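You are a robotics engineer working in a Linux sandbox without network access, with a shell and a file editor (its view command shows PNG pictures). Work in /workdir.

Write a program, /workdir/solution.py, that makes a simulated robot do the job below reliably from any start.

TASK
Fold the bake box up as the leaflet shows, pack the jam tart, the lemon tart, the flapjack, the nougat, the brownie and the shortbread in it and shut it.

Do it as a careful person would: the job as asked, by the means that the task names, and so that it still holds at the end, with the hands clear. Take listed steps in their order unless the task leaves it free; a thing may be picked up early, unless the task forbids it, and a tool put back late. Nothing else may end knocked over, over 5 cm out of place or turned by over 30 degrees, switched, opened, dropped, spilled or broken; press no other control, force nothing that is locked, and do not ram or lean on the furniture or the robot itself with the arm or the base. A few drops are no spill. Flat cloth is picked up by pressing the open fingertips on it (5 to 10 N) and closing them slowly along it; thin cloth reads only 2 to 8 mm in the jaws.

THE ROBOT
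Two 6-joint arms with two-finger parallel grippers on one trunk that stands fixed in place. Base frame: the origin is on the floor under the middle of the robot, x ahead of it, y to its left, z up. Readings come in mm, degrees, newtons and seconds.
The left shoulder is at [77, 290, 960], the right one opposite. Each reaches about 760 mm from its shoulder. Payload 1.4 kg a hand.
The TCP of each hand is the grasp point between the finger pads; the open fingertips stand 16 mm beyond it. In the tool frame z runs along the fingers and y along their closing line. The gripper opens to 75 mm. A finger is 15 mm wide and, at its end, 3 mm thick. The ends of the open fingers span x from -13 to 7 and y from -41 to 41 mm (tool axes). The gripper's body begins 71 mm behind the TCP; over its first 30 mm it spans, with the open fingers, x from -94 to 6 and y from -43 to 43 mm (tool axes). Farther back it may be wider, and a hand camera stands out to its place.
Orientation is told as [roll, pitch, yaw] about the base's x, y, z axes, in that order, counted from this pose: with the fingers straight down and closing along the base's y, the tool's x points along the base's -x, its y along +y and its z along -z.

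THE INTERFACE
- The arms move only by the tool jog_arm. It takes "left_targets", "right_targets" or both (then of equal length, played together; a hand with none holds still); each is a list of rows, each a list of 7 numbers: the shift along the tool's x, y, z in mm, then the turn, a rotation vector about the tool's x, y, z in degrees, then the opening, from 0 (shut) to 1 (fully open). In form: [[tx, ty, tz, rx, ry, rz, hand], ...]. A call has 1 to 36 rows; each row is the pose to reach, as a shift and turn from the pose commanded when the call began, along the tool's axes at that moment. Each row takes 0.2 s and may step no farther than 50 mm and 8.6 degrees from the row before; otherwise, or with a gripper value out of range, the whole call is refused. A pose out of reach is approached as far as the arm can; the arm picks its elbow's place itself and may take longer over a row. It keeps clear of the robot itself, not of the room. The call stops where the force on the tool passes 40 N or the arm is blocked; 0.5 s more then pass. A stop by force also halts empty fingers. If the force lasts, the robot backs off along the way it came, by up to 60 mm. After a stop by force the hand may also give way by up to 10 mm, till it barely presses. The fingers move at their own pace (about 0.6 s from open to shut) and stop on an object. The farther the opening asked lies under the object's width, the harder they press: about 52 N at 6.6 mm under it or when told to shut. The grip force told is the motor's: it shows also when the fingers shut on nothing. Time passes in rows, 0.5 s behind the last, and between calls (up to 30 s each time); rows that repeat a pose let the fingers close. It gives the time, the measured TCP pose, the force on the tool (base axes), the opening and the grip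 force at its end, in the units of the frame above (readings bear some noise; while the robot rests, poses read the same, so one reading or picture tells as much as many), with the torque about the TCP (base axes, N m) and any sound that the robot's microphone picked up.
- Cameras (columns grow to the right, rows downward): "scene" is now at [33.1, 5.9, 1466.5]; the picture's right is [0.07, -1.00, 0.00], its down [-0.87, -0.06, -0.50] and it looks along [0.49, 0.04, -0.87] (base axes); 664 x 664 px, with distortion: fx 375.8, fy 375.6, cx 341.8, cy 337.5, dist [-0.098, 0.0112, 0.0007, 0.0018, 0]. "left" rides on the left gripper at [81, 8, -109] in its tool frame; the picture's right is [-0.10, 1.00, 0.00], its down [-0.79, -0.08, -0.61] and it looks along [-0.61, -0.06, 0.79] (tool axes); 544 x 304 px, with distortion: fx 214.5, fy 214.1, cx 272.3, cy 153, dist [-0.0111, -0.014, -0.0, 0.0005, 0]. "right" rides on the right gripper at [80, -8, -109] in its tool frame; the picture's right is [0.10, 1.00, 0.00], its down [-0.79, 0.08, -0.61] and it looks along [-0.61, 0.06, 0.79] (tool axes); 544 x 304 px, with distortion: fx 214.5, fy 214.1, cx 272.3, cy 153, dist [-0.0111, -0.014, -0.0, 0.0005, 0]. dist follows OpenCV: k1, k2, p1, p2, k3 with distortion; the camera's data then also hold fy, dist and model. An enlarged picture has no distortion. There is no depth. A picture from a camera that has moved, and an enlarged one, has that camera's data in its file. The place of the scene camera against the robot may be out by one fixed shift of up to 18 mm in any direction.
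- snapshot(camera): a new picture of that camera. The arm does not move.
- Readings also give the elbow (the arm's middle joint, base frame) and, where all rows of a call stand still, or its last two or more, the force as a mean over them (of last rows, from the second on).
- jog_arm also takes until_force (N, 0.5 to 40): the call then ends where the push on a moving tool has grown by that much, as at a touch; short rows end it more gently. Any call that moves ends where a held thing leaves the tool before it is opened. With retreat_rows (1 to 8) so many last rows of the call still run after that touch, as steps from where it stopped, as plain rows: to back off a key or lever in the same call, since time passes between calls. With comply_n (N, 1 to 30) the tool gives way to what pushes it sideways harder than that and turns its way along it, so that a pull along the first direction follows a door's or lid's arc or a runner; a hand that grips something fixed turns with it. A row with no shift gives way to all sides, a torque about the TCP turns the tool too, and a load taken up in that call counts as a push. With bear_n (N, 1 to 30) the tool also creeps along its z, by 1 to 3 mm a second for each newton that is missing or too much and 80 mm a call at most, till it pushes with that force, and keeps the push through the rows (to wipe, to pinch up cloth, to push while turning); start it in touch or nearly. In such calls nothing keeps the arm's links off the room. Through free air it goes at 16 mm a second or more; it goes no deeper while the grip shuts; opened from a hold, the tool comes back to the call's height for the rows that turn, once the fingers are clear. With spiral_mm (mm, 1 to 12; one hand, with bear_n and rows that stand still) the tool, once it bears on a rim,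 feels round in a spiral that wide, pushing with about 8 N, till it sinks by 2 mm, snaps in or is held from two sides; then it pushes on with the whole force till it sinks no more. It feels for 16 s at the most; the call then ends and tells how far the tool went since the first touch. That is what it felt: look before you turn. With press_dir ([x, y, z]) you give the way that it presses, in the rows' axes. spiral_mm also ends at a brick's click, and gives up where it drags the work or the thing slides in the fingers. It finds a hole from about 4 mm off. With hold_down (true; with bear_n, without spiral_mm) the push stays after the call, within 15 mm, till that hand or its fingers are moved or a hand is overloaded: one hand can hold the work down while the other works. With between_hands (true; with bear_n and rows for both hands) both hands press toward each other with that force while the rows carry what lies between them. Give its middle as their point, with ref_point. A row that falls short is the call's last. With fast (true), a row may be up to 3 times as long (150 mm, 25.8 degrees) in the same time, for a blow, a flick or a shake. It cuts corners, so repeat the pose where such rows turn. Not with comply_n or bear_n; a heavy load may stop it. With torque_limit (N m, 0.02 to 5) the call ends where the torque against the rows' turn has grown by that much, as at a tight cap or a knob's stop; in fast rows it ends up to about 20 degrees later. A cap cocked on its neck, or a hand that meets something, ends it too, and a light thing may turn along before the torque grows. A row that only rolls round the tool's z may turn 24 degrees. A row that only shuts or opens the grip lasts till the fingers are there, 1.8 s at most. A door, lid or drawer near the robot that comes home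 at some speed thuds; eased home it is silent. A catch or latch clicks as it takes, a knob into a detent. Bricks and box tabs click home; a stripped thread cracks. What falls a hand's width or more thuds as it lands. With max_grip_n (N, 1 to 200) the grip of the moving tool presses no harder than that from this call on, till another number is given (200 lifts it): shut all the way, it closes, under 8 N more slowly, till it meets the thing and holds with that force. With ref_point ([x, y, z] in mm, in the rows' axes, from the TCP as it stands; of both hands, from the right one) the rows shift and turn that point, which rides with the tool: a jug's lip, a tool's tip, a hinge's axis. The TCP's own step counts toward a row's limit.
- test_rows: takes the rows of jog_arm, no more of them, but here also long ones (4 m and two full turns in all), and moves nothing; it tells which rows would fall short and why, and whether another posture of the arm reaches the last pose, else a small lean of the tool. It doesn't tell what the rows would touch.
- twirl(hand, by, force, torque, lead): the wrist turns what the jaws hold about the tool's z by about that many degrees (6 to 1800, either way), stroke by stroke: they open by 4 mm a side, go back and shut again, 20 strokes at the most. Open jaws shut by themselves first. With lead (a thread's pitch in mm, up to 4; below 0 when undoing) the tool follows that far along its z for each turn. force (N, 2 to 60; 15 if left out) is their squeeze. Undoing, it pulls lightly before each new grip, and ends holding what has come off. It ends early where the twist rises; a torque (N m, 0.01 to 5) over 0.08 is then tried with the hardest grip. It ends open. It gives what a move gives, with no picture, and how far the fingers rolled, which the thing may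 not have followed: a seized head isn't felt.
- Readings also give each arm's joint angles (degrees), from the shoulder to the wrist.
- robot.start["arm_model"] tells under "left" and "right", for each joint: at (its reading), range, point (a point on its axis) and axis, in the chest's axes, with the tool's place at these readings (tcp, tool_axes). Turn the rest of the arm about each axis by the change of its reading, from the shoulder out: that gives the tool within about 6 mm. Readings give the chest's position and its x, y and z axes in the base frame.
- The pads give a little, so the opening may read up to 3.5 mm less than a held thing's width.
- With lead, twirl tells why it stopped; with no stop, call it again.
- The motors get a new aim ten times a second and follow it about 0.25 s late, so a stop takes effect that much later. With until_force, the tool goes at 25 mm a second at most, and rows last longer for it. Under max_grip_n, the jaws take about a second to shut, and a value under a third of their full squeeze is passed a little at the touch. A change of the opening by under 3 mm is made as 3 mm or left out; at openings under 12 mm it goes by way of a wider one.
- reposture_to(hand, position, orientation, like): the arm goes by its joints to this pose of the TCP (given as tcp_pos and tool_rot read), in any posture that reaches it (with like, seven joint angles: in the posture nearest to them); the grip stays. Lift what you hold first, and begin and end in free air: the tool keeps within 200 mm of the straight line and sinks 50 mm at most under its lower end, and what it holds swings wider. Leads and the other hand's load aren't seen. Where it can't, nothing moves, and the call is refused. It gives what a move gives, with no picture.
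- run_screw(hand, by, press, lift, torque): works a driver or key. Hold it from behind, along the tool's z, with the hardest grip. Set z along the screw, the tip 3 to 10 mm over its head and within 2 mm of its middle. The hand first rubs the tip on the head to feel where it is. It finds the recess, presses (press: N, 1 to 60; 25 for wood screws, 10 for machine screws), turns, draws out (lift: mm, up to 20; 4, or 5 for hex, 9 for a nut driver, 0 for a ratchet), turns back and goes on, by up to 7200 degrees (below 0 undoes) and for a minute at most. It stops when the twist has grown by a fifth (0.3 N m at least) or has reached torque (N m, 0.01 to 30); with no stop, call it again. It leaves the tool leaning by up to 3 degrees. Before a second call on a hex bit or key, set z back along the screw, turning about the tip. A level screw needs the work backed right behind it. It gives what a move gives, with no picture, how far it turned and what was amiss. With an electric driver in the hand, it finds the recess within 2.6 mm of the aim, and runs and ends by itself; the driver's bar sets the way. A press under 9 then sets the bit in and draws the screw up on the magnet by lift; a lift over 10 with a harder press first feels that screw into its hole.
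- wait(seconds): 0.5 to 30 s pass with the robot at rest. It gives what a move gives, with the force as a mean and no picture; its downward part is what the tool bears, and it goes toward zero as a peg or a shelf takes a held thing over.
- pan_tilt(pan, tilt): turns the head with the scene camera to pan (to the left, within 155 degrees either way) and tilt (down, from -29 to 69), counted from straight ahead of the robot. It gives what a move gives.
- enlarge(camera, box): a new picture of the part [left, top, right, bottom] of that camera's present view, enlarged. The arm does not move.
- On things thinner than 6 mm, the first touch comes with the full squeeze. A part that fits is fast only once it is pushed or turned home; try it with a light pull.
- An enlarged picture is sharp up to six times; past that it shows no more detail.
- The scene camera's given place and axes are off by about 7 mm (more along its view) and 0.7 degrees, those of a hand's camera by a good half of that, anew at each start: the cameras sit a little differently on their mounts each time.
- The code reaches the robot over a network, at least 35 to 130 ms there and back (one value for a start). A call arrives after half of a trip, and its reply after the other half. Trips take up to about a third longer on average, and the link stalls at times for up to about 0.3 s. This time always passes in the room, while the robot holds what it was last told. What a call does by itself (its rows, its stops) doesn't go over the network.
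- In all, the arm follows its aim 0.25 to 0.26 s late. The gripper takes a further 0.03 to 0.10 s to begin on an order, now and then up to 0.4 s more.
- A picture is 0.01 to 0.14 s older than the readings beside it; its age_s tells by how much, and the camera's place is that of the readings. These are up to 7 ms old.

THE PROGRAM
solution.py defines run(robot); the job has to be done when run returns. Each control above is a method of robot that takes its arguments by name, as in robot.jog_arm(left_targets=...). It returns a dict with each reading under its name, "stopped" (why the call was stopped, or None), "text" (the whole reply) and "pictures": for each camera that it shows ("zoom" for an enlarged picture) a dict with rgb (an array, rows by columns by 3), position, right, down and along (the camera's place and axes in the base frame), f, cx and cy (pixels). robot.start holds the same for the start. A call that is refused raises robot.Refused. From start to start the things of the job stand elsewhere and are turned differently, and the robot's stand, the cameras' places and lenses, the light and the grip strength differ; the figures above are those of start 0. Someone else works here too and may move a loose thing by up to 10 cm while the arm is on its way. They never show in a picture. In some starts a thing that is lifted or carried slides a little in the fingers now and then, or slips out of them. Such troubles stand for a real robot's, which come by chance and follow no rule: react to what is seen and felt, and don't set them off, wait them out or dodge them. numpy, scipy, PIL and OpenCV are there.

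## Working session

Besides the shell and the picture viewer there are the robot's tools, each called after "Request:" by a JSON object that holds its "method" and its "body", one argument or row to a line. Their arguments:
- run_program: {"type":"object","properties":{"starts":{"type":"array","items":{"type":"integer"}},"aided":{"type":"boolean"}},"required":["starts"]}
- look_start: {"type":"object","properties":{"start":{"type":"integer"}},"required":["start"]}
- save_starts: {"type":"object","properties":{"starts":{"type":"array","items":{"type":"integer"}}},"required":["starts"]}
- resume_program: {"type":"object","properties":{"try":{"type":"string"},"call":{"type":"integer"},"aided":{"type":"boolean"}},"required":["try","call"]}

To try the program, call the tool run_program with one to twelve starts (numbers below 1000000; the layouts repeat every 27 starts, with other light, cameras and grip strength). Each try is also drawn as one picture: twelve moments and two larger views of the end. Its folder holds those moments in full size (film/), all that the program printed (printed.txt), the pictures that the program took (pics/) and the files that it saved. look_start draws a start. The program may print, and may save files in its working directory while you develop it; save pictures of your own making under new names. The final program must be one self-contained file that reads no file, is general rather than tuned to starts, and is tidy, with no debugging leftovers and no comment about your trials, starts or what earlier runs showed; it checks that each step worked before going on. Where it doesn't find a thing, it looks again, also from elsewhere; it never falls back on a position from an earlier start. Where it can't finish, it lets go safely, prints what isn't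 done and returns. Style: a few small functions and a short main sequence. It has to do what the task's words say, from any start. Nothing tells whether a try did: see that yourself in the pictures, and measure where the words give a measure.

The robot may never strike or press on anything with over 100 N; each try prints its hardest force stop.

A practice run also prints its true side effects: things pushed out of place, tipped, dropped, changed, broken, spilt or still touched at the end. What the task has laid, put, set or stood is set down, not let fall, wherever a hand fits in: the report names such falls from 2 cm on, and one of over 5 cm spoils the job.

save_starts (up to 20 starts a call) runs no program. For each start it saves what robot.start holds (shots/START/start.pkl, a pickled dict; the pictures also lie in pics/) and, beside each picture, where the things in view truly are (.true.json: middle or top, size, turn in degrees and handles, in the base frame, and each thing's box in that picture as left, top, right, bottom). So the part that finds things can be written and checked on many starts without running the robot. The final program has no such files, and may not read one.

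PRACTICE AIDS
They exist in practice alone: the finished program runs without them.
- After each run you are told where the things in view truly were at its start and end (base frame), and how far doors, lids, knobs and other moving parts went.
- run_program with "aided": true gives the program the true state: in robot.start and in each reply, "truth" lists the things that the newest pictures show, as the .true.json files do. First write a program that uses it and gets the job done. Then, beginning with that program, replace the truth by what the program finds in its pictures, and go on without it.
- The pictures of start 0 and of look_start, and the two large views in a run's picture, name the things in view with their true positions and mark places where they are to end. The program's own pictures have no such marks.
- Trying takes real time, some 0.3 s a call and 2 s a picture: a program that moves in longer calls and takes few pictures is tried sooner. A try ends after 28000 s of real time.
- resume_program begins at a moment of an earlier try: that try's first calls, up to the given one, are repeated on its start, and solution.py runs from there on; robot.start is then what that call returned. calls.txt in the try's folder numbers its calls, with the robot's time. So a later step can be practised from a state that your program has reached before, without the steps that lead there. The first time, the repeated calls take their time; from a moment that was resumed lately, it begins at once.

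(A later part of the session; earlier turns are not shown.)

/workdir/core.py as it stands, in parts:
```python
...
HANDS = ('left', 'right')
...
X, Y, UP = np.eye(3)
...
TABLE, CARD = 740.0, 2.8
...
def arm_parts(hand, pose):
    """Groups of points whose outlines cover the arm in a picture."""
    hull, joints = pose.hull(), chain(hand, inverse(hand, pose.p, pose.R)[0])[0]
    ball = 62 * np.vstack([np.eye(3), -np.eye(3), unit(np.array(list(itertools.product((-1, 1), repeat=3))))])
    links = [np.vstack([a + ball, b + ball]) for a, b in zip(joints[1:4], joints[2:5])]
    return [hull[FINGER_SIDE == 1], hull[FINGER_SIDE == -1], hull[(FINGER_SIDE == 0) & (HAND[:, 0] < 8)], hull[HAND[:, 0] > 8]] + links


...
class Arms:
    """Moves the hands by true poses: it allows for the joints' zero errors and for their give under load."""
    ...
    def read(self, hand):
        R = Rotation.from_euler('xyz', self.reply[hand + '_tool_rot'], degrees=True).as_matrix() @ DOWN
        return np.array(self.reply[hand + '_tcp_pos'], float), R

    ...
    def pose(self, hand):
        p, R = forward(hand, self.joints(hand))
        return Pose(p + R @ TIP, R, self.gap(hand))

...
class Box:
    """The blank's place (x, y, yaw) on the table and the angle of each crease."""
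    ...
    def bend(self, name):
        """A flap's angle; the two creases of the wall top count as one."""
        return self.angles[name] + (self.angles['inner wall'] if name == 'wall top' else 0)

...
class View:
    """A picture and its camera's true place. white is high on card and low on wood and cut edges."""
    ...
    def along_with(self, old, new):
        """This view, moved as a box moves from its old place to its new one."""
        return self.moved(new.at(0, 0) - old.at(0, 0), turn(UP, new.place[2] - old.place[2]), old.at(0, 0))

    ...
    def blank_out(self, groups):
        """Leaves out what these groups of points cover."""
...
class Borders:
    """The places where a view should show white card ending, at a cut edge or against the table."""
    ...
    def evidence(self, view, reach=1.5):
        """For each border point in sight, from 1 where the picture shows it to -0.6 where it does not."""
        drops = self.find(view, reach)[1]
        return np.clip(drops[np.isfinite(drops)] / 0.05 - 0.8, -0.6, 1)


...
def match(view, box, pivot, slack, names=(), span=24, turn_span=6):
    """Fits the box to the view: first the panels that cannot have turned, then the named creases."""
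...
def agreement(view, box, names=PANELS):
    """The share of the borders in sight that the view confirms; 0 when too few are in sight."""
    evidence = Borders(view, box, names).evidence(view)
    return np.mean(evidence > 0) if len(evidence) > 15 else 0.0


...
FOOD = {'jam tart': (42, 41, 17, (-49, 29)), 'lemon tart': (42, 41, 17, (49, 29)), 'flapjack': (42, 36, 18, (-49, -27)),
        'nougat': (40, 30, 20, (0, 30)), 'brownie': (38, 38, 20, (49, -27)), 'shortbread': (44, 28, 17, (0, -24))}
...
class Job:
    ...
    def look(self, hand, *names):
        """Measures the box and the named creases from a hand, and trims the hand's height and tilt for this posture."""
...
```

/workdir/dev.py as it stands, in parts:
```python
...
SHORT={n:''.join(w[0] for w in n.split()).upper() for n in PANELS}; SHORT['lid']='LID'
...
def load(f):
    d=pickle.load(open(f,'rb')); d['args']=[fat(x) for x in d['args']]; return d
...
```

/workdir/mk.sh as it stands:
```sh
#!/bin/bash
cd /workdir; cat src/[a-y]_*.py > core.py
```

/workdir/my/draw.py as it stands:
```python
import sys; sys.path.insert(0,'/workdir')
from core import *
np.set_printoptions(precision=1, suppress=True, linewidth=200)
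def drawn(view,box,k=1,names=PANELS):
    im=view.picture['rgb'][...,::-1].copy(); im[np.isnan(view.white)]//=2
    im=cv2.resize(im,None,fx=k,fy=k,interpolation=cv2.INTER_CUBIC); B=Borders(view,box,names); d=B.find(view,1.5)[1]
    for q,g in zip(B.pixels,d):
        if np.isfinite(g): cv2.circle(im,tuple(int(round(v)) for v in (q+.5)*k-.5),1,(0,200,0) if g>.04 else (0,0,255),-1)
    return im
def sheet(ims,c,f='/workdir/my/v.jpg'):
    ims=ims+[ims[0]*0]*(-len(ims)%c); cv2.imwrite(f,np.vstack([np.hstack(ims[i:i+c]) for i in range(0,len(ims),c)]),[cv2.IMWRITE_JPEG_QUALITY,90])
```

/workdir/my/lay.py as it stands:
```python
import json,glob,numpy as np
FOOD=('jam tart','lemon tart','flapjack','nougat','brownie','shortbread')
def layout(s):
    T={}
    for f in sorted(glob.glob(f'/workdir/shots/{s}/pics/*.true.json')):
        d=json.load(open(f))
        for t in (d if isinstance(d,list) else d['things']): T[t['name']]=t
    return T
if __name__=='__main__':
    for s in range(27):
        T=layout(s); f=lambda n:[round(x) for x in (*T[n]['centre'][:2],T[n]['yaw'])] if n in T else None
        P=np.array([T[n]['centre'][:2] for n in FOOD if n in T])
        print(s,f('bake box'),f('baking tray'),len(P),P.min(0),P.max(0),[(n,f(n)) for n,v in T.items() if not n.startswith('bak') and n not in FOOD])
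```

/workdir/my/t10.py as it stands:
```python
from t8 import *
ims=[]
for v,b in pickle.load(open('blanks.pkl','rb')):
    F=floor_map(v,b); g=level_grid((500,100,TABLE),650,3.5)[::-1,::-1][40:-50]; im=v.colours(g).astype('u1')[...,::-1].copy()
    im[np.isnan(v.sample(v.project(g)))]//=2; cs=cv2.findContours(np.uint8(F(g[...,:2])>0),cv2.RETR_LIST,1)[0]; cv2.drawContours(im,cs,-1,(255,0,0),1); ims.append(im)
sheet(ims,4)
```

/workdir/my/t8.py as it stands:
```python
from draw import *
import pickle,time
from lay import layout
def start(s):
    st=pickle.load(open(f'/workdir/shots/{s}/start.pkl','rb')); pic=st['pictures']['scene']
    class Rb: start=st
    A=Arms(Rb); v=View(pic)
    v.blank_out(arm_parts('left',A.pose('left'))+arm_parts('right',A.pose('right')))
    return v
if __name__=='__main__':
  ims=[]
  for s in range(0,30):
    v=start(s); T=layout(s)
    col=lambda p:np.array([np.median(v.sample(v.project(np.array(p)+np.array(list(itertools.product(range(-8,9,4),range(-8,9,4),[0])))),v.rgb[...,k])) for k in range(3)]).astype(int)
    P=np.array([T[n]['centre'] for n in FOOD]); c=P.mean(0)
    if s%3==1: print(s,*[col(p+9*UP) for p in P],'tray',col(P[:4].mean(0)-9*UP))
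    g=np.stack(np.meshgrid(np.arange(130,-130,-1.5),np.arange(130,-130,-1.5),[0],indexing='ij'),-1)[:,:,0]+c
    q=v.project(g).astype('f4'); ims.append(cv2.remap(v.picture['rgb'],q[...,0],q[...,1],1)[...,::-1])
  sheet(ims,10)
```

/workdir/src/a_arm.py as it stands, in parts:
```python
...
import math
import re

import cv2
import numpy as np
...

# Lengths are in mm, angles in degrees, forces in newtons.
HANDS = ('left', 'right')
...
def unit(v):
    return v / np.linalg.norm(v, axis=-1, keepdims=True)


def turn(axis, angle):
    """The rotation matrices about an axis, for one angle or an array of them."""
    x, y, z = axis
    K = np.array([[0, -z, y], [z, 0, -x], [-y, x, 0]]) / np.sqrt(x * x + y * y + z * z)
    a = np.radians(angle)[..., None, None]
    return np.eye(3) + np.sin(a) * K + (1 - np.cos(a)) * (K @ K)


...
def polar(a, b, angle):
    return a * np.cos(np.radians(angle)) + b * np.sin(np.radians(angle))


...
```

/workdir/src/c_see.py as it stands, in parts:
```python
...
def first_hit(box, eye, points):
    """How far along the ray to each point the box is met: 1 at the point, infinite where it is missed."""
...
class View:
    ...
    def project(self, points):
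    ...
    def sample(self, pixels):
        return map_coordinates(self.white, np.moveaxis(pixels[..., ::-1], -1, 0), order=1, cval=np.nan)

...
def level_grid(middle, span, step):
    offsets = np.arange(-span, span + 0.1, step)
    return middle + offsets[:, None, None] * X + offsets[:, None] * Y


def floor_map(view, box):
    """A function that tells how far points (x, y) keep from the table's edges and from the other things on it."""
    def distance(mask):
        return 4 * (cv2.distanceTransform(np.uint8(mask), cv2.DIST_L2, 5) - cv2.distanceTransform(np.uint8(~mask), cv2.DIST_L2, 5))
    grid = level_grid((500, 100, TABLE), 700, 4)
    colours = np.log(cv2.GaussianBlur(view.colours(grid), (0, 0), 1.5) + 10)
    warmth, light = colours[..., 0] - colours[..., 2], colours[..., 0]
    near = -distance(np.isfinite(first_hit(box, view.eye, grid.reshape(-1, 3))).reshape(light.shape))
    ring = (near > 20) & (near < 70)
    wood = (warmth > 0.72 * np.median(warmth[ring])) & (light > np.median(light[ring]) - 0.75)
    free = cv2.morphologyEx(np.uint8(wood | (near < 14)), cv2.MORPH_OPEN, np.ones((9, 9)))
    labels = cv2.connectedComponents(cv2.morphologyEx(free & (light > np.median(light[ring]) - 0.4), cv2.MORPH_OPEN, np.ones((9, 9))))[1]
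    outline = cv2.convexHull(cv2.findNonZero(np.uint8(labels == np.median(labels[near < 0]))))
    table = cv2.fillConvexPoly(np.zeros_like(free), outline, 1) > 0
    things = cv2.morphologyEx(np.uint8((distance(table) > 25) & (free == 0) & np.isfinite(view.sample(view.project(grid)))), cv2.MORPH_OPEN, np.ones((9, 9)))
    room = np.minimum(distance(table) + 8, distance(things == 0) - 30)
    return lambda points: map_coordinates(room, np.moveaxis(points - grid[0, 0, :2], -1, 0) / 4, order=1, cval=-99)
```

```bash
cd /workdir/my && cat > t16.py <<'E'
from draw import *
from dev import load,SHORT
import glob,time
from multiprocessing import Pool
def f(fn):
    d=load(fn); view,prior,seen0,box0,pose,names=d['args']; t=time.time()
    seen,box=match(view,prior,pose.point,(10,10,4,0,0,3,1.2,1.2,0),names)
    return '%s %.2f->%.2f n%d %s -> %s %s %.1fs'%(fn[14:-9],agreement(seen0,box0),agreement(seen,box),len(Borders(seen,box).evidence(seen)),(box0.place-d['true'][:3]).round(),(box.place-d['true'][:3]).round(),' '.join('%s %.0f/%.0f/%.0f'%(SHORT[n],box0.bend(n),box.bend(n),d['angles'].get(n,-99)) for n in names),time.time()-t)
print('\n'.join(Pool(2).map(f,sorted(glob.glob('/workdir/runs/%s*/*look.pkl'%sys.argv[1])))))
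E
OMP_NUM_THREADS=1 python3 t16.py 063; ls ../runs/05[1-9]_start18/look*.pkl ../runs/06[0-2]_start18/look*.pkl | wc -l; cat t5.py
```

```text
063_start19/010 0.98->0.98 n88 [11.  0. -0.] -> [11.  0. -0.] LS -1/-0/0 1.3s
063_start19/011 0.99->0.99 n87 [10.  1. -0.] -> [10.  1. -0.] LS 22/23/19 1.3s
063_start19/012 0.97->0.97 n78 [12.  3. -0.] -> [12.  3. -0.] LS 42/42/38 2.4s
063_start19/013 0.95->0.95 n77 [11.  2. -0.] -> [11.  2. -0.] LS 69/70/69 1.3s
063_start19/014 0.97->0.97 n104 [12.  2. -0.] -> [12.  2. -0.] LS 90/90/88 1.3s
063_start21/010 1.00->1.00 n72 [  4. -13.   0.] -> [  4. -12.   0.] RS 2/1/0 1.3s
063_start21/011 1.00->1.00 n77 [  5. -13.   1.] -> [  5. -13.   0.] RS 10/10/9 1.3s
063_start21/012 1.00->0.99 n70 [  3. -13.   0.] -> [  3. -13.   0.] RS 29/28/30 1.3s
063_start21/013 0.98->0.98 n64 [  4. -14.   0.] -> [  4. -14.   0.] RS 53/54/53 1.3s
063_start21/014 1.00->1.00 n68 [  4. -12.   1.] -> [  5. -13.   1.] RS 73/74/73 1.2s
063_start21/015 0.97->0.98 n89 [  7. -15.   0.] -> [ 10. -15.   0.] RS 83/86/80 1.2s
063_start22/010 1.00->1.00 n84 [28. 10. -2.] -> [28. 10. -2.] RS -1/-1/0 1.4s
063_start22/011 1.00->0.96 n70 [28. 10. -2.] -> [29.  7. -1.] RS 3/38/5 1.3s
063_start22/012 0.97->1.00 n78 [29.  6. -1.] -> [29. 10. -2.] RS 37/15/18 1.2s
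063_start22/013 0.96->1.00 n76 [29.  8. -1.] -> [28. 10. -2.] RS 37/18/19 1.3s
063_start22/014 0.99->0.99 n67 [31.  9. -1.] -> [28. 10. -2.] RS 54/53/53 1.3s
063_start22/015 0.96->0.97 n67 [27.  9. -2.] -> [27.  9. -2.] RS 72/72/71 1.3s
063_start24/010 0.97->0.96 n67 [13.  6.  0.] -> [13.  6.  0.] LS 25/25/0 1.2s
063_start24/011 0.94->1.00 n72 [15.  6. -0.] -> [14.  3.  0.] LS 26/2/4 1.0s
063_start24/012 1.00->0.99 n73 [14.  5. -0.] -> [14.  4. -0.] LS 29/26/26 1.0s
063_start24/013 1.00->0.97 n67 [15.  4.  1.] -> [14.  2.  1.] LS 53/51/52 2.1s
063_start24/014 0.99->0.96 n69 [15.  3.  1.] -> [14.  3.  1.] LS 70/70/70 1.4s
063_start24/015 0.99->0.99 n68 [15.  3.  0.] -> [14.  3.  0.] LS 82/83/82 1.3s
063_start4/010 1.00->1.00 n87 [16. 12.  1.] -> [15. 12.  1.] LS 4/1/0 1.4s
063_start4/011 0.99->1.00 n79 [15. 13.  1.] -> [15. 13.  1.] LS 6/6/3 0.9s
063_start4/012 0.99->0.99 n77 [14. 13.  1.] -> [14. 13.  1.] LS 18/16/19 0.9s
063_start4/013 0.99->0.99 n77 [15. 13.  1.] -> [16. 12.  1.] LS 37/35/38 1.2s
063_start4/014 0.97->1.00 n73 [14. 13.  1.] -> [14. 12.  1.] LS 68/68/69 1.3s
063_start4/015 0.58->0.92 n74 [26. 28.  2.] -> [15. 12.  1.] LS 82/83/85 1.3s
239
from draw import *
import pickle,glob,time
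from dev import ZERO
M={(18,'left'):[6.1,-.1,-4,.2,-.5,0],(18,'right'):[-11.3,-.9,6.5,-.2,.2,0],(2,'left'):[-.4,2.3,.3,.2,.4,0]}
ims=[]; s=2
for f in [f for r in sys.argv[1:] for f in sorted(glob.glob(f'/workdir/runs/{r}*/look*.pkl'))]:
    d=pickle.load(open(f,'rb')); h=d['hand']; pic=d['pic']; s=int(f.split('start')[1].split('/')[0])
    if not h: continue
    class Rb: start=d['reply']
    A=Arms(Rb); A.zero={k:np.array(ZERO[s][k]) for k in HANDS}
    p0,R0=A.read(h); P=A.pose(h); m=np.array(M[s,h])
    ax=np.array([pic[k] for k in('right','down','along')])
    v=View(pic,P.p+P.R@(R0.T@(pic['position']-p0)+m[:3]),ax@R0@spun(m[3:]).T@P.R.T)
    v.blank_out(arm_parts(h,P)[:3])
    box=Box(d['place']); t=time.time()
    b=search_place(v,box,18,3,3); v2,b2=refine(v,b,P.point,[10,10,4,0,0,8,5,5,0],reaches=(8,6,4,2.5,1.5,1.5))
    Rr=v2.axes.T@v.axes; T=lambda p:v2.eye+Rr@(p-v.eye); nm=min(('left side','right side'),key=lambda n:np.linalg.norm(box.crease(n)[0]-P.point)); J=Jaws(b2,nm,1,0,0); sg=np.sign(P.R[:,1]@J.out)
    c=lambda p:np.array([(J.foot-p)@J.out,p[2]-TABLE]); fi,fo=T(P.finger(-sg)),T(P.finger(sg))
    print(f[-7:-4],s,'q',A.joints(h).astype(int),'read',c(P.finger(-sg))[1:],c(P.finger(sg))[1:],'in',c(fi),'out',c(fo),'rot',spin_of(Rr)+[0,0,box.place[2]-b2.place[2]],'agree %.2f'%(agreement(v2,b2)))
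    ims.append(drawn(v2,b2))
sheet(ims,4)
```

```bash
cd /workdir/my && python3 lay.py | cut -c1-200 && OMP_NUM_THREADS=1 python3 t10.py
```

```text
0 [484, 207, -30] None 6 [ 346. -256.] [ 514. -117.] []
1 [486, 248, -9] None 6 [ 431. -186.] [598. -63.] []
2 [393, 192, 7] [414, -180, -143] 6 [ 339. -263.] [489. -97.] []
3 [417, 239, -98] [367, -101, -31] 6 [ 296. -185.] [439. -17.] []
4 [462, 114, -40] None 6 [ 385. -348.] [ 506. -181.] []
5 [499, 242, -39] None 6 [ 486. -190.] [621. -22.] []
6 [559, 244, 32] None 6 [ 459. -269.] [ 580. -103.] []
7 [506, 220, 11] None 6 [ 516. -256.] [638. -90.] []
8 [478, 137, -43] None 6 [ 442. -313.] [ 587. -145.] []
9 [374, 188, -71] None 6 [ 424. -114.] [574. -37.] []
10 [517, 205, -11] [421, -223, 106] 6 [ 338. -281.] [ 504. -165.] []
11 [394, 178, -37] [506, -182, -168] 6 [ 454. -263.] [ 558. -101.] []
12 [469, 206, 51] [514, -189, 138] 6 [ 435. -270.] [ 593. -108.] []
13 [485, 149, -37] [522, -206, 36] 6 [ 447. -289.] [ 597. -123.] []
14 [415, 113, -61] None 6 [ 442. -321.] [ 591. -154.] []
15 [397, 143, -72] [439, -162, -63] 6 [ 355. -231.] [523. -94.] []
16 [517, 256, -24] [557, -176, -10] 6 [ 507. -257.] [607. -96.] []
17 [397, 229, -106] [372, -129, -81] 6 [ 292. -178.] [452. -80.] []
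18 [405, 189, -89] [346, -129, 179] 6 [ 307. -204.] [385. -53.] []
19 [422, 251, -122] [402, -81, 24] 6 [ 337. -165.] [468.   3.] []
20 [447, 318, -27] None 6 [ 355. -126.] [436.  26.] []
21 [297, 150, -28] [275, -171, 172] 6 [ 228. -250.] [323. -91.] []
22 [335, 365, -68] None 6 [380. -93.] [536.  -5.] []
23 [453, 111, 4] None 6 [ 493. -321.] [ 650. -159.] []
24 [287, 206, -101] [299, -83, 177] 6 [ 256. -160.] [341.  -5.] []
25 [348, 329, -21] [319, -44, 28] 6 [ 251. -128.] [388.  40.] []
26 [345, 235, -15] [272, -96, -5] 6 [ 228. -173.] [316. -18.] []
```

View /workdir/my/v.jpg

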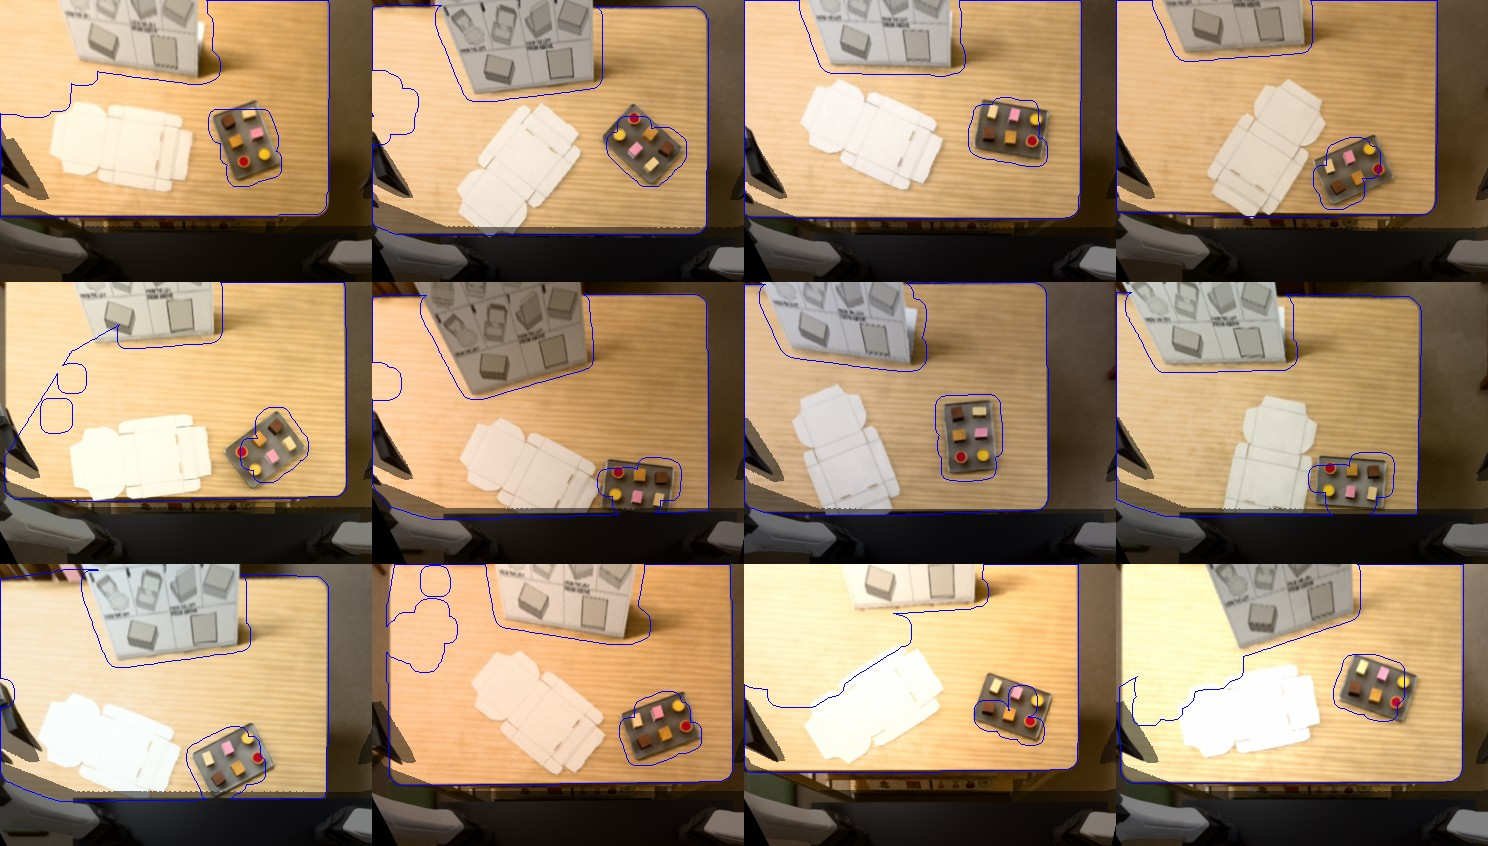

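```bash
cd /workdir && python3 - <<'E'
s=open('src/c_see.py').read()
i=s.index('def floor_map')
s=s[:i]+'''def opened(mask, size):
    return cv2.morphologyEx(np.uint8(mask), cv2.MORPH_OPEN, np.ones((size, size)))


def filled(mask):
    """The convex hull of each patch of a mask."""
    hulls = [cv2.convexHull(patch) for patch in cv2.findContours(np.uint8(mask), cv2.RETR_EXTERNAL, cv2.CHAIN_APPROX_SIMPLE)[0]]
    return cv2.drawContours(np.zeros(mask.shape, 'u1'), hulls, -1, 1, -1) > 0


def floor_map(view, box):
    """A function that tells how far points (x, y) keep from the table's edges and from the other things on it."""
    def depth(mask):
        inside, outside = (np.minimum(cv2.distanceTransform(np.uint8(part), cv2.DIST_L2, 5), 250) for part in (mask, ~mask))
        return 4 * (inside - outside)
    grid = level_grid((500, 100, TABLE), 700, 4)
    colours = np.log(cv2.GaussianBlur(view.colours(grid), (0, 0), 1) + 10)
    warmth, light = colours[..., 0] - colours[..., 2], colours[..., 0]
    away = -depth(np.isfinite(first_hit(box, view.eye, grid.reshape(-1, 3))).reshape(light.shape))
    ring = (away > 20) & (away < 70)
    free = opened((warmth > 0.35 * np.median(warmth[ring])) & (light > np.median(light[ring]) - 0.4) | (away < 14), 5)
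    labels = cv2.connectedComponents(opened(free, 11))[1]
    table = depth(filled(labels == np.median(labels[away < 0])))
    things = filled(opened((table > 20) & (free == 0) & np.isfinite(view.sample(view.project(grid))), 4))
    room = np.minimum(table + 15, -depth(things) - 25)
    return lambda points: map_coordinates(room, np.moveaxis(points - grid[0, 0, :2], -1, 0) / 4, order=1, cval=-99)
'''
open('src/c_see.py','w').write(s)
E
./mk.sh; cd my; OMP_NUM_THREADS=1 python3 t10.py
```

```text
(no output)
```

View /workdir/my/v.jpg

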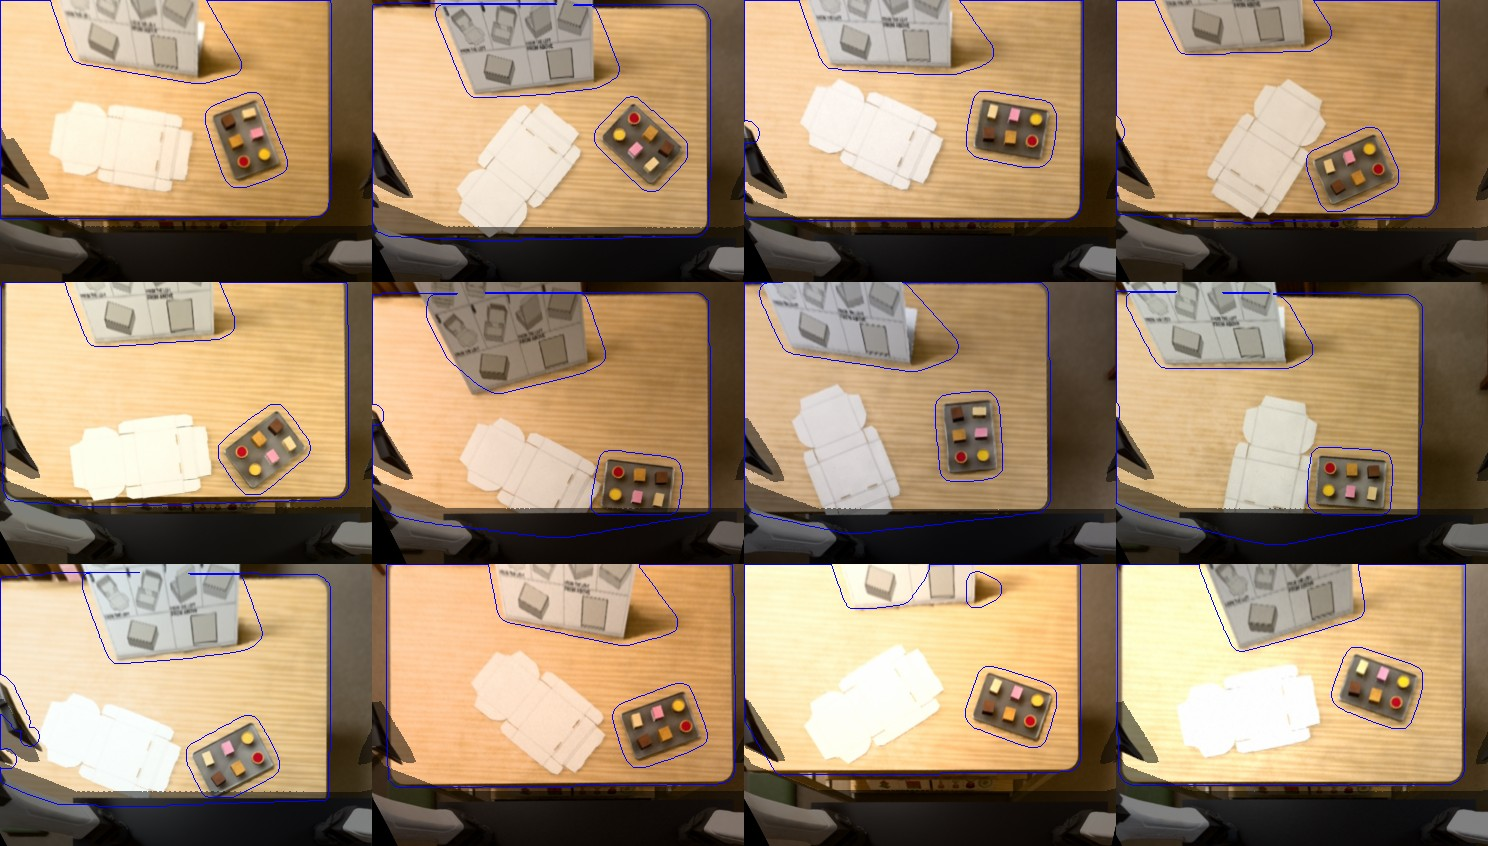

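```bash
cd /workdir/my && cat > t17.py <<'E'
from t8 import *
from dev import load
import glob
def views():
    for s in range(30):
        yield 's%d'%s,start(s),layout(s)
def hviews():
    for s in range(30):
        st=pickle.load(open(f'/workdir/shots/{s}/start.pkl','rb'))
        class Rb: start=st
        A=Arms(Rb)
        for h in HANDS:
            v=View(st['pictures'][h]); v.blank_out(arm_parts(h,A.pose(h))[:3]); yield '%s%d'%(h[0],s),v,layout(s)
if __name__=='__main__':
    C={n:[] for n in FOOD}
    for (v,b),r in zip(pickle.load(open('blanks.pkl','rb')),sorted(glob.glob('/workdir/runs/063*'))):
        T=layout(int(r.split('start')[1])); tb=Box((*T['bake box']['centre'][:2],T['bake box']['yaw'])); v=v.along_with(b,tb)
        for n in FOOD:
            p=np.array(T[n]['centre'])+9*UP; C[n].append(np.median(v.colours(level_grid(p,6,2)).reshape(-1,3),0))
    for n in FOOD:
        L=np.log(np.array(C[n])+10); print(n,np.median(C[n],0),'light sd %.2f'%L.mean(1).std(),'chroma sd',(100*(L-L.mean(1)[:,None]).std(0)))
    print(layout(18)['jam tart'],layout(18)['nougat'])
    print({n:sorted({tuple(layout(s)[n]['size']) for s in range(30)}) for n in FOOD})
E
python3 t17.py; ls ../runs/*/food*.pkl | wc -l; python3 -c "
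import pickle,glob
d=pickle.load(open(sorted(glob.glob('/workdir/runs/*/food*.pkl'))[0],'rb')); print({k:type(v) for k,v in d.items()})
import cv2,numpy as np
ims=[pickle.load(open(f,'rb'))['pic']['rgb'][...,::-1] for f in sorted(glob.glob('/workdir/runs/*/food*.pkl'))[-6:]]
cv2.imwrite('v.jpg',np.vstack([np.hstack(ims[:3]),np.hstack(ims[3:])]))"
```

```text
jam tart [171.6   4.3  25.9] light sd 0.13 chroma sd [7.3 5.5 6.6]
lemon tart [247.8 195.6  34.7] light sd 0.17 chroma sd [13.  10.8 23.3]
flapjack [207.3 142.5  53.7] light sd 0.15 chroma sd [6.3 2.6 8.7]
nougat [248.  151.4 163.6] light sd 0.10 chroma sd [5.4 2.2 3.9]
brownie [110.6  63.8  32.7] light sd 0.18 chroma sd [6.9 2.8 9.5]
shortbread [247.5 206.3 136.8] light sd 0.11 chroma sd [5.4 1.4 5.1]
{'name': 'jam tart', 'centre': [385.0, -54.0, 752.0], 'size': [42.0, 41.0, 17.0], 'yaw': -176.0, 'tilt': 0, 'foot_top_z': [744.0, 761.0], 'box': [373, 329, 396, 349]} {'name': 'nougat', 'centre': [308.0, -128.0, 754.0], 'size': [40.0, 30.0, 20.0], 'yaw': 176.0, 'tilt': 0, 'foot_top_z': [744.0, 764.0], 'box': [413, 367, 432, 392]}
{'jam tart': [(42.0, 41.0, 17.0)], 'lemon tart': [(42.0, 41.0, 17.0)], 'flapjack': [(42.0, 36.0, 18.0)], 'nougat': [(40.0, 30.0, 20.0)], 'brownie': [(38.0, 38.0, 20.0)], 'shortbread': [(44.0, 28.0, 17.0)]}
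13
{'hand': <class 'NoneType'>, 'name': <class 'NoneType'>, 'reply': <class 'dict'>, 'pic': <class 'dict'>, 'food': <class 'dict'>}Traceback (most recent call last):
  File "<string>", line 6, in <module>
    cv2.imwrite('v.jpg',np.vstack([np.hstack(ims[:3]),np.hstack(ims[3:])]))
                        ~~~~~~~~~^^^^^^^^^^^^^^^^^^^^^^^^^^^^^^^^^^^^^^^^^
    return _nx.concatenate(arrs, 0, dtype=dtype, casting=casting)
           ~~~~~~~~~~~~~~~^^^^^^^^^^^^^^^^^^^^^^^^^^^^^^^^^^^^^^^
ValueError: all the input array dimensions except for the concatenation axis must match exactly, but along dimension 1, the array at index 0 has size 1632 and the array at index 1 has size 1992
```

View /workdir/my/v.jpg

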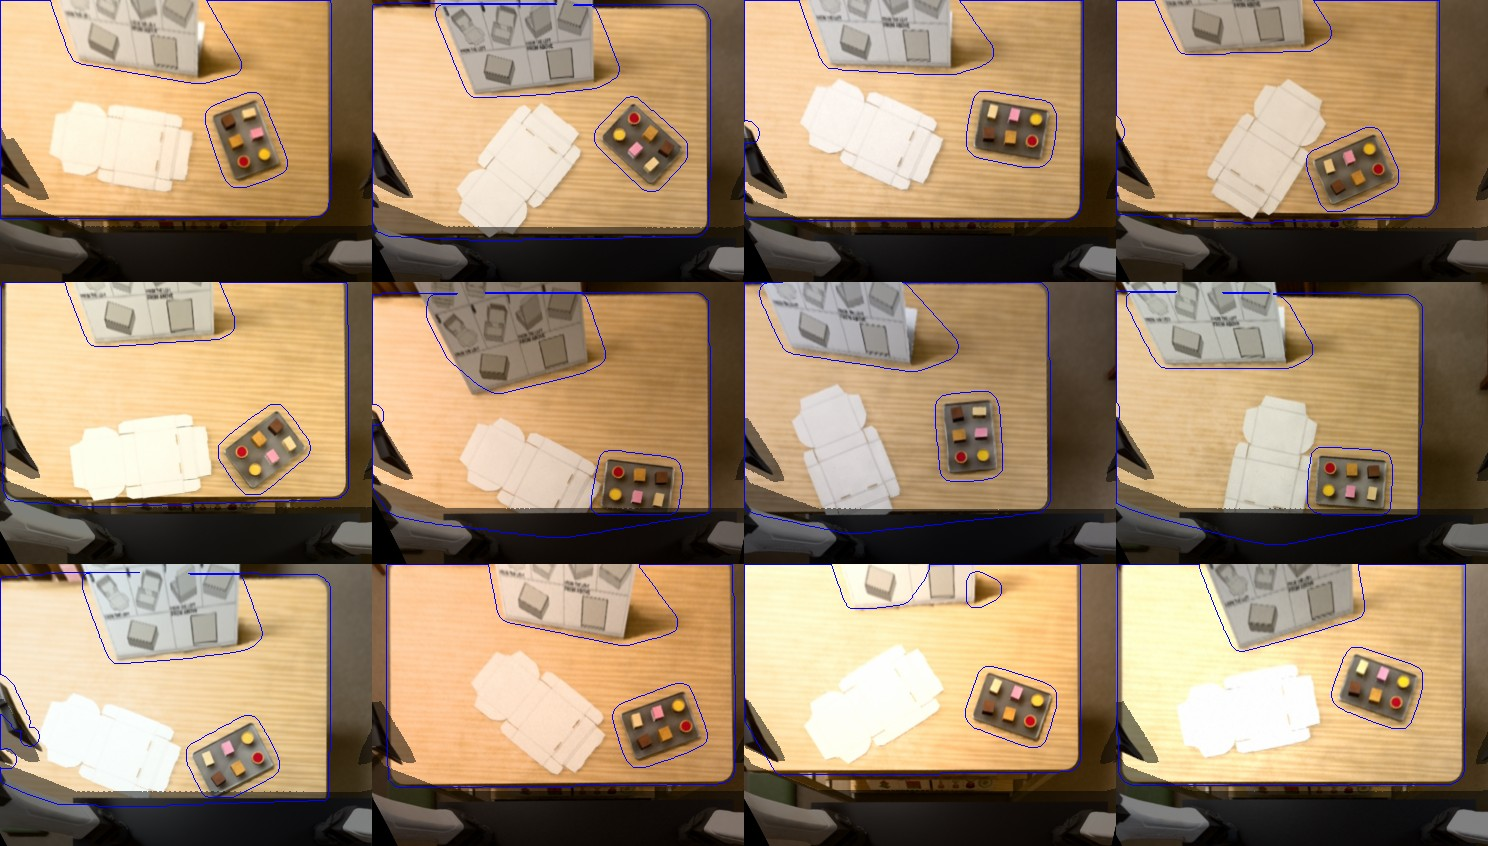

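```bash
cd /workdir && python3 - <<'E'
s=open('src/f_pack.py').read()
i=s.index('# Length'); j=s.index('PAD = ')
open('src/f_pack.py','w').write(s[:i]+s[j:])
open('src/c_seefood.py','w').write('''

class Pastry(NamedTuple):
    length: float
    width: float
    height: float
    colour: tuple
    slot: tuple


FOOD = {'jam tart': Pastry(42, 41, 17, (172, 8, 26), (-49, 29)), 'lemon tart': Pastry(42, 41, 17, (240, 196, 38), (49, 29)),
        'flapjack': Pastry(42, 36, 18, (207, 143, 56), (-49, -27)), 'nougat': Pastry(40, 30, 20, (240, 152, 166), (0, 30)),
        'brownie': Pastry(38, 38, 20, (110, 65, 35), (49, -27)), 'shortbread': Pastry(44, 28, 17, (240, 206, 138), (0, -24))}
TRAY = TABLE + 4


def lone_patch(view, name, middle, span):
    """The place near the middle that looks most like this pastry, and how much so: above 0 where it is in sight."""
    grid = level_grid((*middle[:2], TRAY + FOOD[name].height), span + 36, 3)
    shades = cv2.blur(np.log(view.colours(grid) + 40), (5, 5))
    around = [np.roll(shades, np.rint(11 * polar(X, Y, angle)[:2]).astype(int), (0, 1)) for angle in range(0, 360, 30)]
    apart = np.sort(np.linalg.norm(around - shades, axis=-1), 0)[1]
    off = shades - np.log(np.add(FOOD[name].colour, 40))
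    scores = np.minimum(1.6 * apart, 0.4 + 0.1 * apart) - np.linalg.norm(off - 0.6 * off.mean(2)[..., None], axis=2) - 0.12
    scores = np.where(np.isnan(view.sample(view.project(grid))), -1, scores)[12:-12, 12:-12]
    return grid[12:-12, 12:-12].reshape(-1, 3)[scores.argmax()], scores.max()


def fit_pastry(view, name, near):
    """The spot (x, y, z of its foot, yaw) at which a pastry's outline fits the view best."""
    length, width, height = FOOD[name][:3]
    foot, round_ = np.array([*near[:2], TRAY]), 'tart' in name
    corners = np.array([width / 2 * polar(X, Y, angle) for angle in range(0, 360, 30)] if round_
                       else list(itertools.product((-length / 2, length / 2), (-width / 2, width / 2), [0])))
    shifts, fits = level_grid(0, 14, 1).reshape(-1, 1, 3), []
    for yaw in range(0, 1 if round_ else 180, 4):
        low = foot + corners @ turn(UP, yaw).T
        high = view.eye + (low + height * UP - view.eye) * (view.eye[2] - TRAY) / (view.eye[2] - TRAY - height)
        outline = np.vstack([low, high])[ConvexHull(np.vstack([low, high])[:, :2]).vertices]
        runs = np.repeat(np.roll(outline, -1, 0) - outline, 5, 0)
        points = np.repeat(outline, 5, 0) + runs * np.tile(np.arange(0.1, 1, 0.2), len(outline))[:, None] + shifts
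        inner, outer = (np.log(view.colours(points + k * unit(np.cross(runs, UP))) + 40) for k in (-2, 2))
        scores = np.sqrt(np.linalg.norm(inner - outer, axis=2)) @ np.linalg.norm(runs, axis=1) / np.linalg.norm(runs, axis=1).sum()
        fits.append((scores.max(), *(foot + shifts[scores.argmax(), 0]), yaw))
    return np.array(max(fits)[1:])
''')
s=open('src/a_arm.py').read()
s=s.replace('import re\n','import re\nfrom typing import NamedTuple\n')
open('src/a_arm.py','w').write(s)
E
./mk.sh; ls src; cd my; cat > t18.py <<'E'
from t17 import *
def test(tag,v,T,span=400,mid=(450,0)):
    row=[];E=[]
    for n in FOOD:
        t=np.array(T[n]['centre']); vis=np.isfinite(v.sample(v.project(level_grid(t+9*UP,25,25)))).all()
        p,sc=lone_patch(v,n,mid,span); f=fit_pastry(v,n,p); e=f[:2]-t[:2]; per=90 if n=='brownie' else 180
        if np.hypot(*e)<40 and sc>0: E.append(e); row.append('%.2f %3.0f'%(sc,0 if 'tart' in n else (f[3]-T[n]['yaw']+per/2)%per-per/2))
        else: row.append('%s%.2f'%('FALSE' if sc>0 else 'MISS' if vis else '   ',sc))
    if E or 'FALSE' in ''.join(row): print(tag,'|'.join(row),np.abs(E-np.median(E,0)).max().round(1) if E else '')
for (v,b),r in zip(pickle.load(open('blanks.pkl','rb')),sorted(glob.glob('/workdir/runs/063*'))):
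    test(r[-2:],v,layout(int(r.split('start')[1])))
for a in hviews(): test(*a)
E
time OMP_NUM_THREADS=1 python3 t18.py
```

```text
a_arm.py
b_box.py
c_see.py
c_seefood.py
c_view.py
d_plan.py
e_fold.py
f_pack.py
g_shut.py
h_job.py
t1 0.28   0|0.32   0|0.30  -2|0.28   1|0.29  -4|0.33  -1 9.0
12 0.37   0|0.24   0|0.32  -2|0.37   1|0.31   0|0.37  -1 8.5
16 0.36   0|0.36   0|0.32   2|0.34  -3|FALSE0.30|0.33  -1 2.0
19 0.31   0|0.30   0|0.25   0|0.30   3|FALSE0.27|0.31   1 1.0
t2 0.33   0|0.11   0|0.29 -13|0.29  -2|0.28  -1|0.33   0 5.0
21 0.28   0|0.29   0|0.22   4|0.26  -1|FALSE0.26|0.22  -3 3.0
22 0.28   0|0.29   0|0.25   1|0.27   0|FALSE0.26|0.29   2 7.0
24 0.33   0|0.32   0|0.25  -1|0.28  -2|FALSE0.27|0.26   0 4.0
25 0.33   0|MISS-0.09|0.18   0|0.24  -1|FALSE0.21|0.21  -3 5.0
t4 0.28   0|0.32   0|FALSE0.25|0.29   0|0.28   1|0.31  -2 9.0
t6 0.29   0|0.18   0|0.29  -1|0.28   2|FALSE0.27|0.28   0 7.0
t7 0.33   0|0.29   0|0.27  -1|0.24   2|FALSE0.29|0.24   0 8.0
l0 0.21   0|0.26   0|FALSE0.27|0.19  -4|FALSE0.28|FALSE0.22 14.0
r0 MISS-0.17|0.25   0|0.29   1|0.24  32|FALSE0.30|FALSE0.25 10.0
l1 0.22   0|0.16   0|0.13  10|0.17  13|FALSE0.24|FALSE0.15 15.0
r1 MISS-0.39|FALSE0.10|0.33 -82|0.26 -83|FALSE0.32|FALSE0.25 5.5
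l2 FALSE0.32|FALSE0.32|FALSE0.30|FALSE0.31|FALSE0.27|FALSE0.33 
r2    -0.00|0.35   0|0.31  -1|0.28   2|0.33   1|0.31   4 6.0
l3 0.26   0|0.27   0|0.25  -1|0.29   2|FALSE0.26|0.31  -4 9.0
r3 0.29   0|0.25   0|FALSE0.23|0.22  -2|FALSE0.24|0.20  -4 9.5
l4 0.23   0|0.27   0|FALSE0.23|0.25  12|FALSE0.27|FALSE0.15 14.0
r4    -0.39|   -0.11|0.22 -55|FALSE0.13|0.33   3|0.29  42 22.0
l5 0.23   0|0.17   0|FALSE0.24|FALSE0.09|FALSE0.29|FALSE0.18 4.5
r5    -0.39|FALSE0.08|FALSE0.31|FALSE0.25|FALSE0.35|FALSE0.28 
l6 FALSE0.32|FALSE0.30|0.33 -41|FALSE0.09|FALSE0.26|FALSE0.18 0.0
r6 MISS-0.38|   -0.02|0.30  -1|0.28  -2|0.32  -7|FALSE0.28 3.0
l7 FALSE0.14|   -0.00|FALSE0.20|FALSE0.08|FALSE0.28|FALSE0.14 
r7 MISS-0.22|   -0.05|0.25  83|0.25 -18|0.30 -21|FALSE0.19 8.0
l8 0.14   0|0.24   0|FALSE0.25|0.21   2|FALSE0.25|0.23   0 2.5
r8    -0.42|FALSE0.06|0.33  11|FALSE0.14|0.32   1|FALSE0.23 1.5
l9 0.26   0|0.24   0|FALSE0.17|0.25  -7|FALSE0.24|FALSE0.11 5.0
r9 MISS-0.36|MISS-0.13|FALSE0.18|FALSE0.25|FALSE0.30|FALSE0.28 
l10 0.25   0|0.27   0|0.20   2|0.26  -3|FALSE0.26|0.21  -1 7.0
r10 0.35   0|0.24   0|FALSE0.24|0.27   5|FALSE0.31|0.21   3 10.0
l11    -0.50|0.27   0|FALSE0.19|0.32  -1|FALSE0.23|0.19  -3 7.0
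r11 0.26   0|0.28   0|FALSE0.23|0.25  -1|FALSE0.29|0.25   1 13.0
l12    -0.51|   -0.31|FALSE0.00|FALSE0.09|0.24  -2|0.32   3 2.5
r12 0.32   0|0.18   0|0.26  -6|0.28   1|FALSE0.28|0.28  -1 18.0
l13 0.10   0|FALSE0.07|0.26   0|FALSE0.09|0.30   0|FALSE0.19 10.0
r13 0.26   0|0.33   0|0.29   0|0.30   3|0.27   0|FALSE0.22 7.0
l14    -0.44|   -0.23|FALSE0.06|FALSE0.23|FALSE0.23|FALSE0.25 
r14 0.31   0|0.23   0|0.31  -5|0.30   2|FALSE0.31|0.31   0 6.0
l15 0.27   0|0.18   0|0.21   3|FALSE0.24|FALSE0.26|FALSE0.17 5.0
r15 0.29   0|0.19   0|0.21  -1|0.20  -2|FALSE0.26|0.23   4 13.0
l16 0.28   0|   -0.23|FALSE0.03|FALSE0.10|FALSE0.25|FALSE0.08 0.0
r16    -0.45|   -0.04|0.28 -18|FALSE0.11|0.29 -18|FALSE0.16 7.5
l17 0.24   0|0.31   0|FALSE0.28|0.28   8|FALSE0.30|0.28   2 7.0
r17 0.30   0|0.23   0|0.25   1|0.23   0|FALSE0.29|0.27   2 5.0
l18 0.27   0|0.17   0|0.15   5|0.24   8|FALSE0.27|FALSE0.20 4.0
r18 0.19   0|0.27   0|FALSE0.22|FALSE0.21|FALSE0.33|FALSE0.20 3.0
l19 0.21   0|0.22   0|FALSE0.19|0.21  -1|FALSE0.28|0.13  -3 5.0
r19 0.32   0|0.26   0|0.22   0|0.30   3|FALSE0.29|0.29   9 10.0
l20 0.18   0|0.27   0|FALSE0.24|0.19  -3|0.27   0|0.23  -1 11.0
r20 MISS-0.14|FALSE0.02|FALSE0.22|FALSE0.20|FALSE0.28|FALSE0.24 
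l21 0.17   0|0.08   0|0.05 -88|0.14   3|FALSE0.23|FALSE0.13 2.5
r21 0.25   0|FALSE0.05|0.18   0|FALSE0.09|FALSE0.26|FALSE0.24 5.5
l22 0.17   0|0.20   0|FALSE0.17|0.14   0|FALSE0.29|FALSE0.16 4.0
r22 MISS-0.10|0.14   0|FALSE0.24|0.19  -8|FALSE0.34|FALSE0.27 0.5
l23    -0.48|0.34   0|FALSE0.29|0.35  89|FALSE0.25|FALSE0.24 3.5
r23    -0.17|   -0.11|FALSE0.16|FALSE0.11|FALSE0.24|FALSE0.25 
l24 0.26   0|0.15   0|0.14  -1|0.23  -2|FALSE0.27|0.19  -4 5.0
r24 0.24   0|0.32   0|0.23 -89|FALSE0.20|FALSE0.33|0.18   4 11.0
l25 0.27   0|0.25   0|0.21  -4|0.28  -5|FALSE0.25|0.30  -3 7.0
r25 0.32   0|0.33   0|0.25   0|0.26   3|FALSE0.25|0.24   1 6.0
l26 0.28   0|0.27   0|0.20  -3|0.23   0|FALSE0.25|0.23   2 6.0
r26    -0.51|0.19   0|FALSE0.10|0.27  -4|FALSE0.19|0.21  -2 3.0
l27 0.26   0|0.27   0|FALSE0.27|0.26  -8|FALSE0.27|FALSE0.19 5.0
r27 0.30   0|0.29   0|0.22  -3|0.26  -4|0.28  -3|0.26  -2 3.5
l28 0.25   0|0.22   0|FALSE0.19|0.21   1|FALSE0.27|FALSE0.20 3.0
r28 0.23   0|0.19   0|0.16   6|0.23   9|FALSE0.29|0.23   3 6.0
l29 FALSE0.27|FALSE0.33|FALSE0.28|FALSE0.25|FALSE0.29|FALSE0.27 
r29 0.11   0|0.33   0|0.30  -1|FALSE0.25|0.36  -9|FALSE0.24 9.5
real	1m42.460s
user	1m38.715s
sys	0m3.667s
```

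```bash
cd /workdir && python3 - <<'E'
s=open('src/c_seefood.py').read()
i=s.index("    shades = cv2.blur"); j=s.index("def fit_pastry")
s=s[:i]+'''    shades = cv2.blur(np.log(view.colours(grid) + 40), (5, 5)) + 0 * view.sample(view.project(grid))[..., None]
    steps = [np.roll(shades, np.rint(11 * polar(X, Y, angle)[:2]).astype(int), (0, 1)) for angle in range(0, 360, 15)] - shades
    apart = np.nan_to_num(np.sort(np.sum(steps * unit(np.nansum(steps, 0) + 1e-6), -1), 0)[[2, 15]].min(0))
    off = np.nan_to_num(shades) - np.log(np.add(FOOD[name].colour, 40))
    scores = (np.minimum(2.5 * apart - 0.1, 0.3 + 0.1 * apart) - np.linalg.norm(off - 0.6 * off.mean(2)[..., None], axis=2))[12:-12, 12:-12]
    return grid[12:-12, 12:-12].reshape(-1, 3)[scores.argmax()], scores.max()


'''+s[j:]
open('src/c_seefood.py','w').write(s)
E
./mk.sh; cd my; cat > t18.py <<'E'
from t17 import *
R={n:dict(ok=[],false=[],miss=[]) for n in FOOD}
def test(tag,v,T,span=300,mid=(480,-50)):
    for n in FOOD:
        t=np.array(T[n]['centre']); vis=np.isfinite(v.sample(v.project(level_grid(t+9*UP,25,25)))).all()
        p,sc=lone_patch(v,n,mid,span); e=p[:2]-t[:2]
        if np.hypot(*e)<45 and sc>0: R[n]['ok'].append(sc)
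        elif sc>0: R[n]['false'].append('%s%s:%.2f%s'%(tag,'V'*int(vis),sc,''.join(m[:2] for m in FOOD if np.hypot(*(p-T[m]['centre'])[:2])<40)))
        elif vis: R[n]['miss'].append('%s:%.2f'%(tag,sc))
def rep():
    for n,r in R.items(): print(n,len(r['ok']),np.percentile(r['ok'],[0,10,50])*100,'F',*r['false'],'M',*r['miss']); R[n]=dict(ok=[],false=[],miss=[])
for (v,b),r in zip(pickle.load(open('blanks.pkl','rb')),sorted(glob.glob('/workdir/runs/063*'))):
    test(r[-2:],v,layout(int(r.split('start')[1])))
rep()
for a in views(): test(*a)
rep()
for t,v,T in hviews():
    c=np.mean([T[n]['centre'] for n in FOOD],0)
    if np.hypot(*(c-v.eye)[:2])<220: test(t,v,T,120,c)
rep()
E
time OMP_NUM_THREADS=1 python3 t18.py
```

```text
jam tart 12 [29.2 29.4 33.3] F M
lemon tart 11 [12.7 19.1 31.1] F M 25:-0.07
flapjack 12 [20.3 23.3 27.1] F M
nougat 12 [25.  26.2 29.9] F M
brownie 7 [24.6 25.7 29.4] F t1V:0.28sh 21V:0.24 22V:0.28fl 25V:0.22 t7V:0.29ja M
shortbread 12 [23.3 23.7 31.7] F M
jam tart 26 [19.  28.5 33.6] F M
lemon tart 26 [ 3.2  7.4 25.9] F s19:0.05fl s28:0.03fl M s3:-0.00
flapjack 27 [15.  24.3 29. ] F s9V:0.25le s21V:0.26le s25:0.00 M
nougat 28 [10.7 26.3 31.2] F s15:0.09sh s28:0.07 M
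brownie 16 [20.9 25.5 28.5] F s1V:0.28sh s3V:0.21fl s7V:0.29ja s9V:0.31ja s10V:0.26ja s11:0.27ja s12:0.28ja s14:0.25ja s15V:0.21fl s18V:0.27ja s21V:0.21ja s22V:0.28fl s24V:0.29ja s28V:0.32ja M
shortbread 28 [22.2 24.3 31.5] F s11:0.08no s28:0.14 M
jam tart 13 [ 3.7 13.8 30.8] F M
lemon tart 12 [19.7 20.9 28.3] F r10:0.02fl r21:0.06fl M
flapjack 10 [16.8 18.5 24.2] F r3V:0.24le r18V:0.25le r24V:0.25le r26:0.12le M
nougat 11 [22.  23.1 27.6] F r18:0.23ja r21:0.06ja r24V:0.22ja M
brownie 6 [15.  17.4 28. ] F r10V:0.29ja r15:0.28sh r18V:0.36ja r19V:0.26ja r21V:0.28ja r24V:0.37jale r25V:0.25ja r27:0.23sh M
shortbread 12 [19.3 22.2 24.6] F r18:0.15ja r21:0.08ja M
real	0m21.939s
user	0m20.057s
sys	0m1.873s
```

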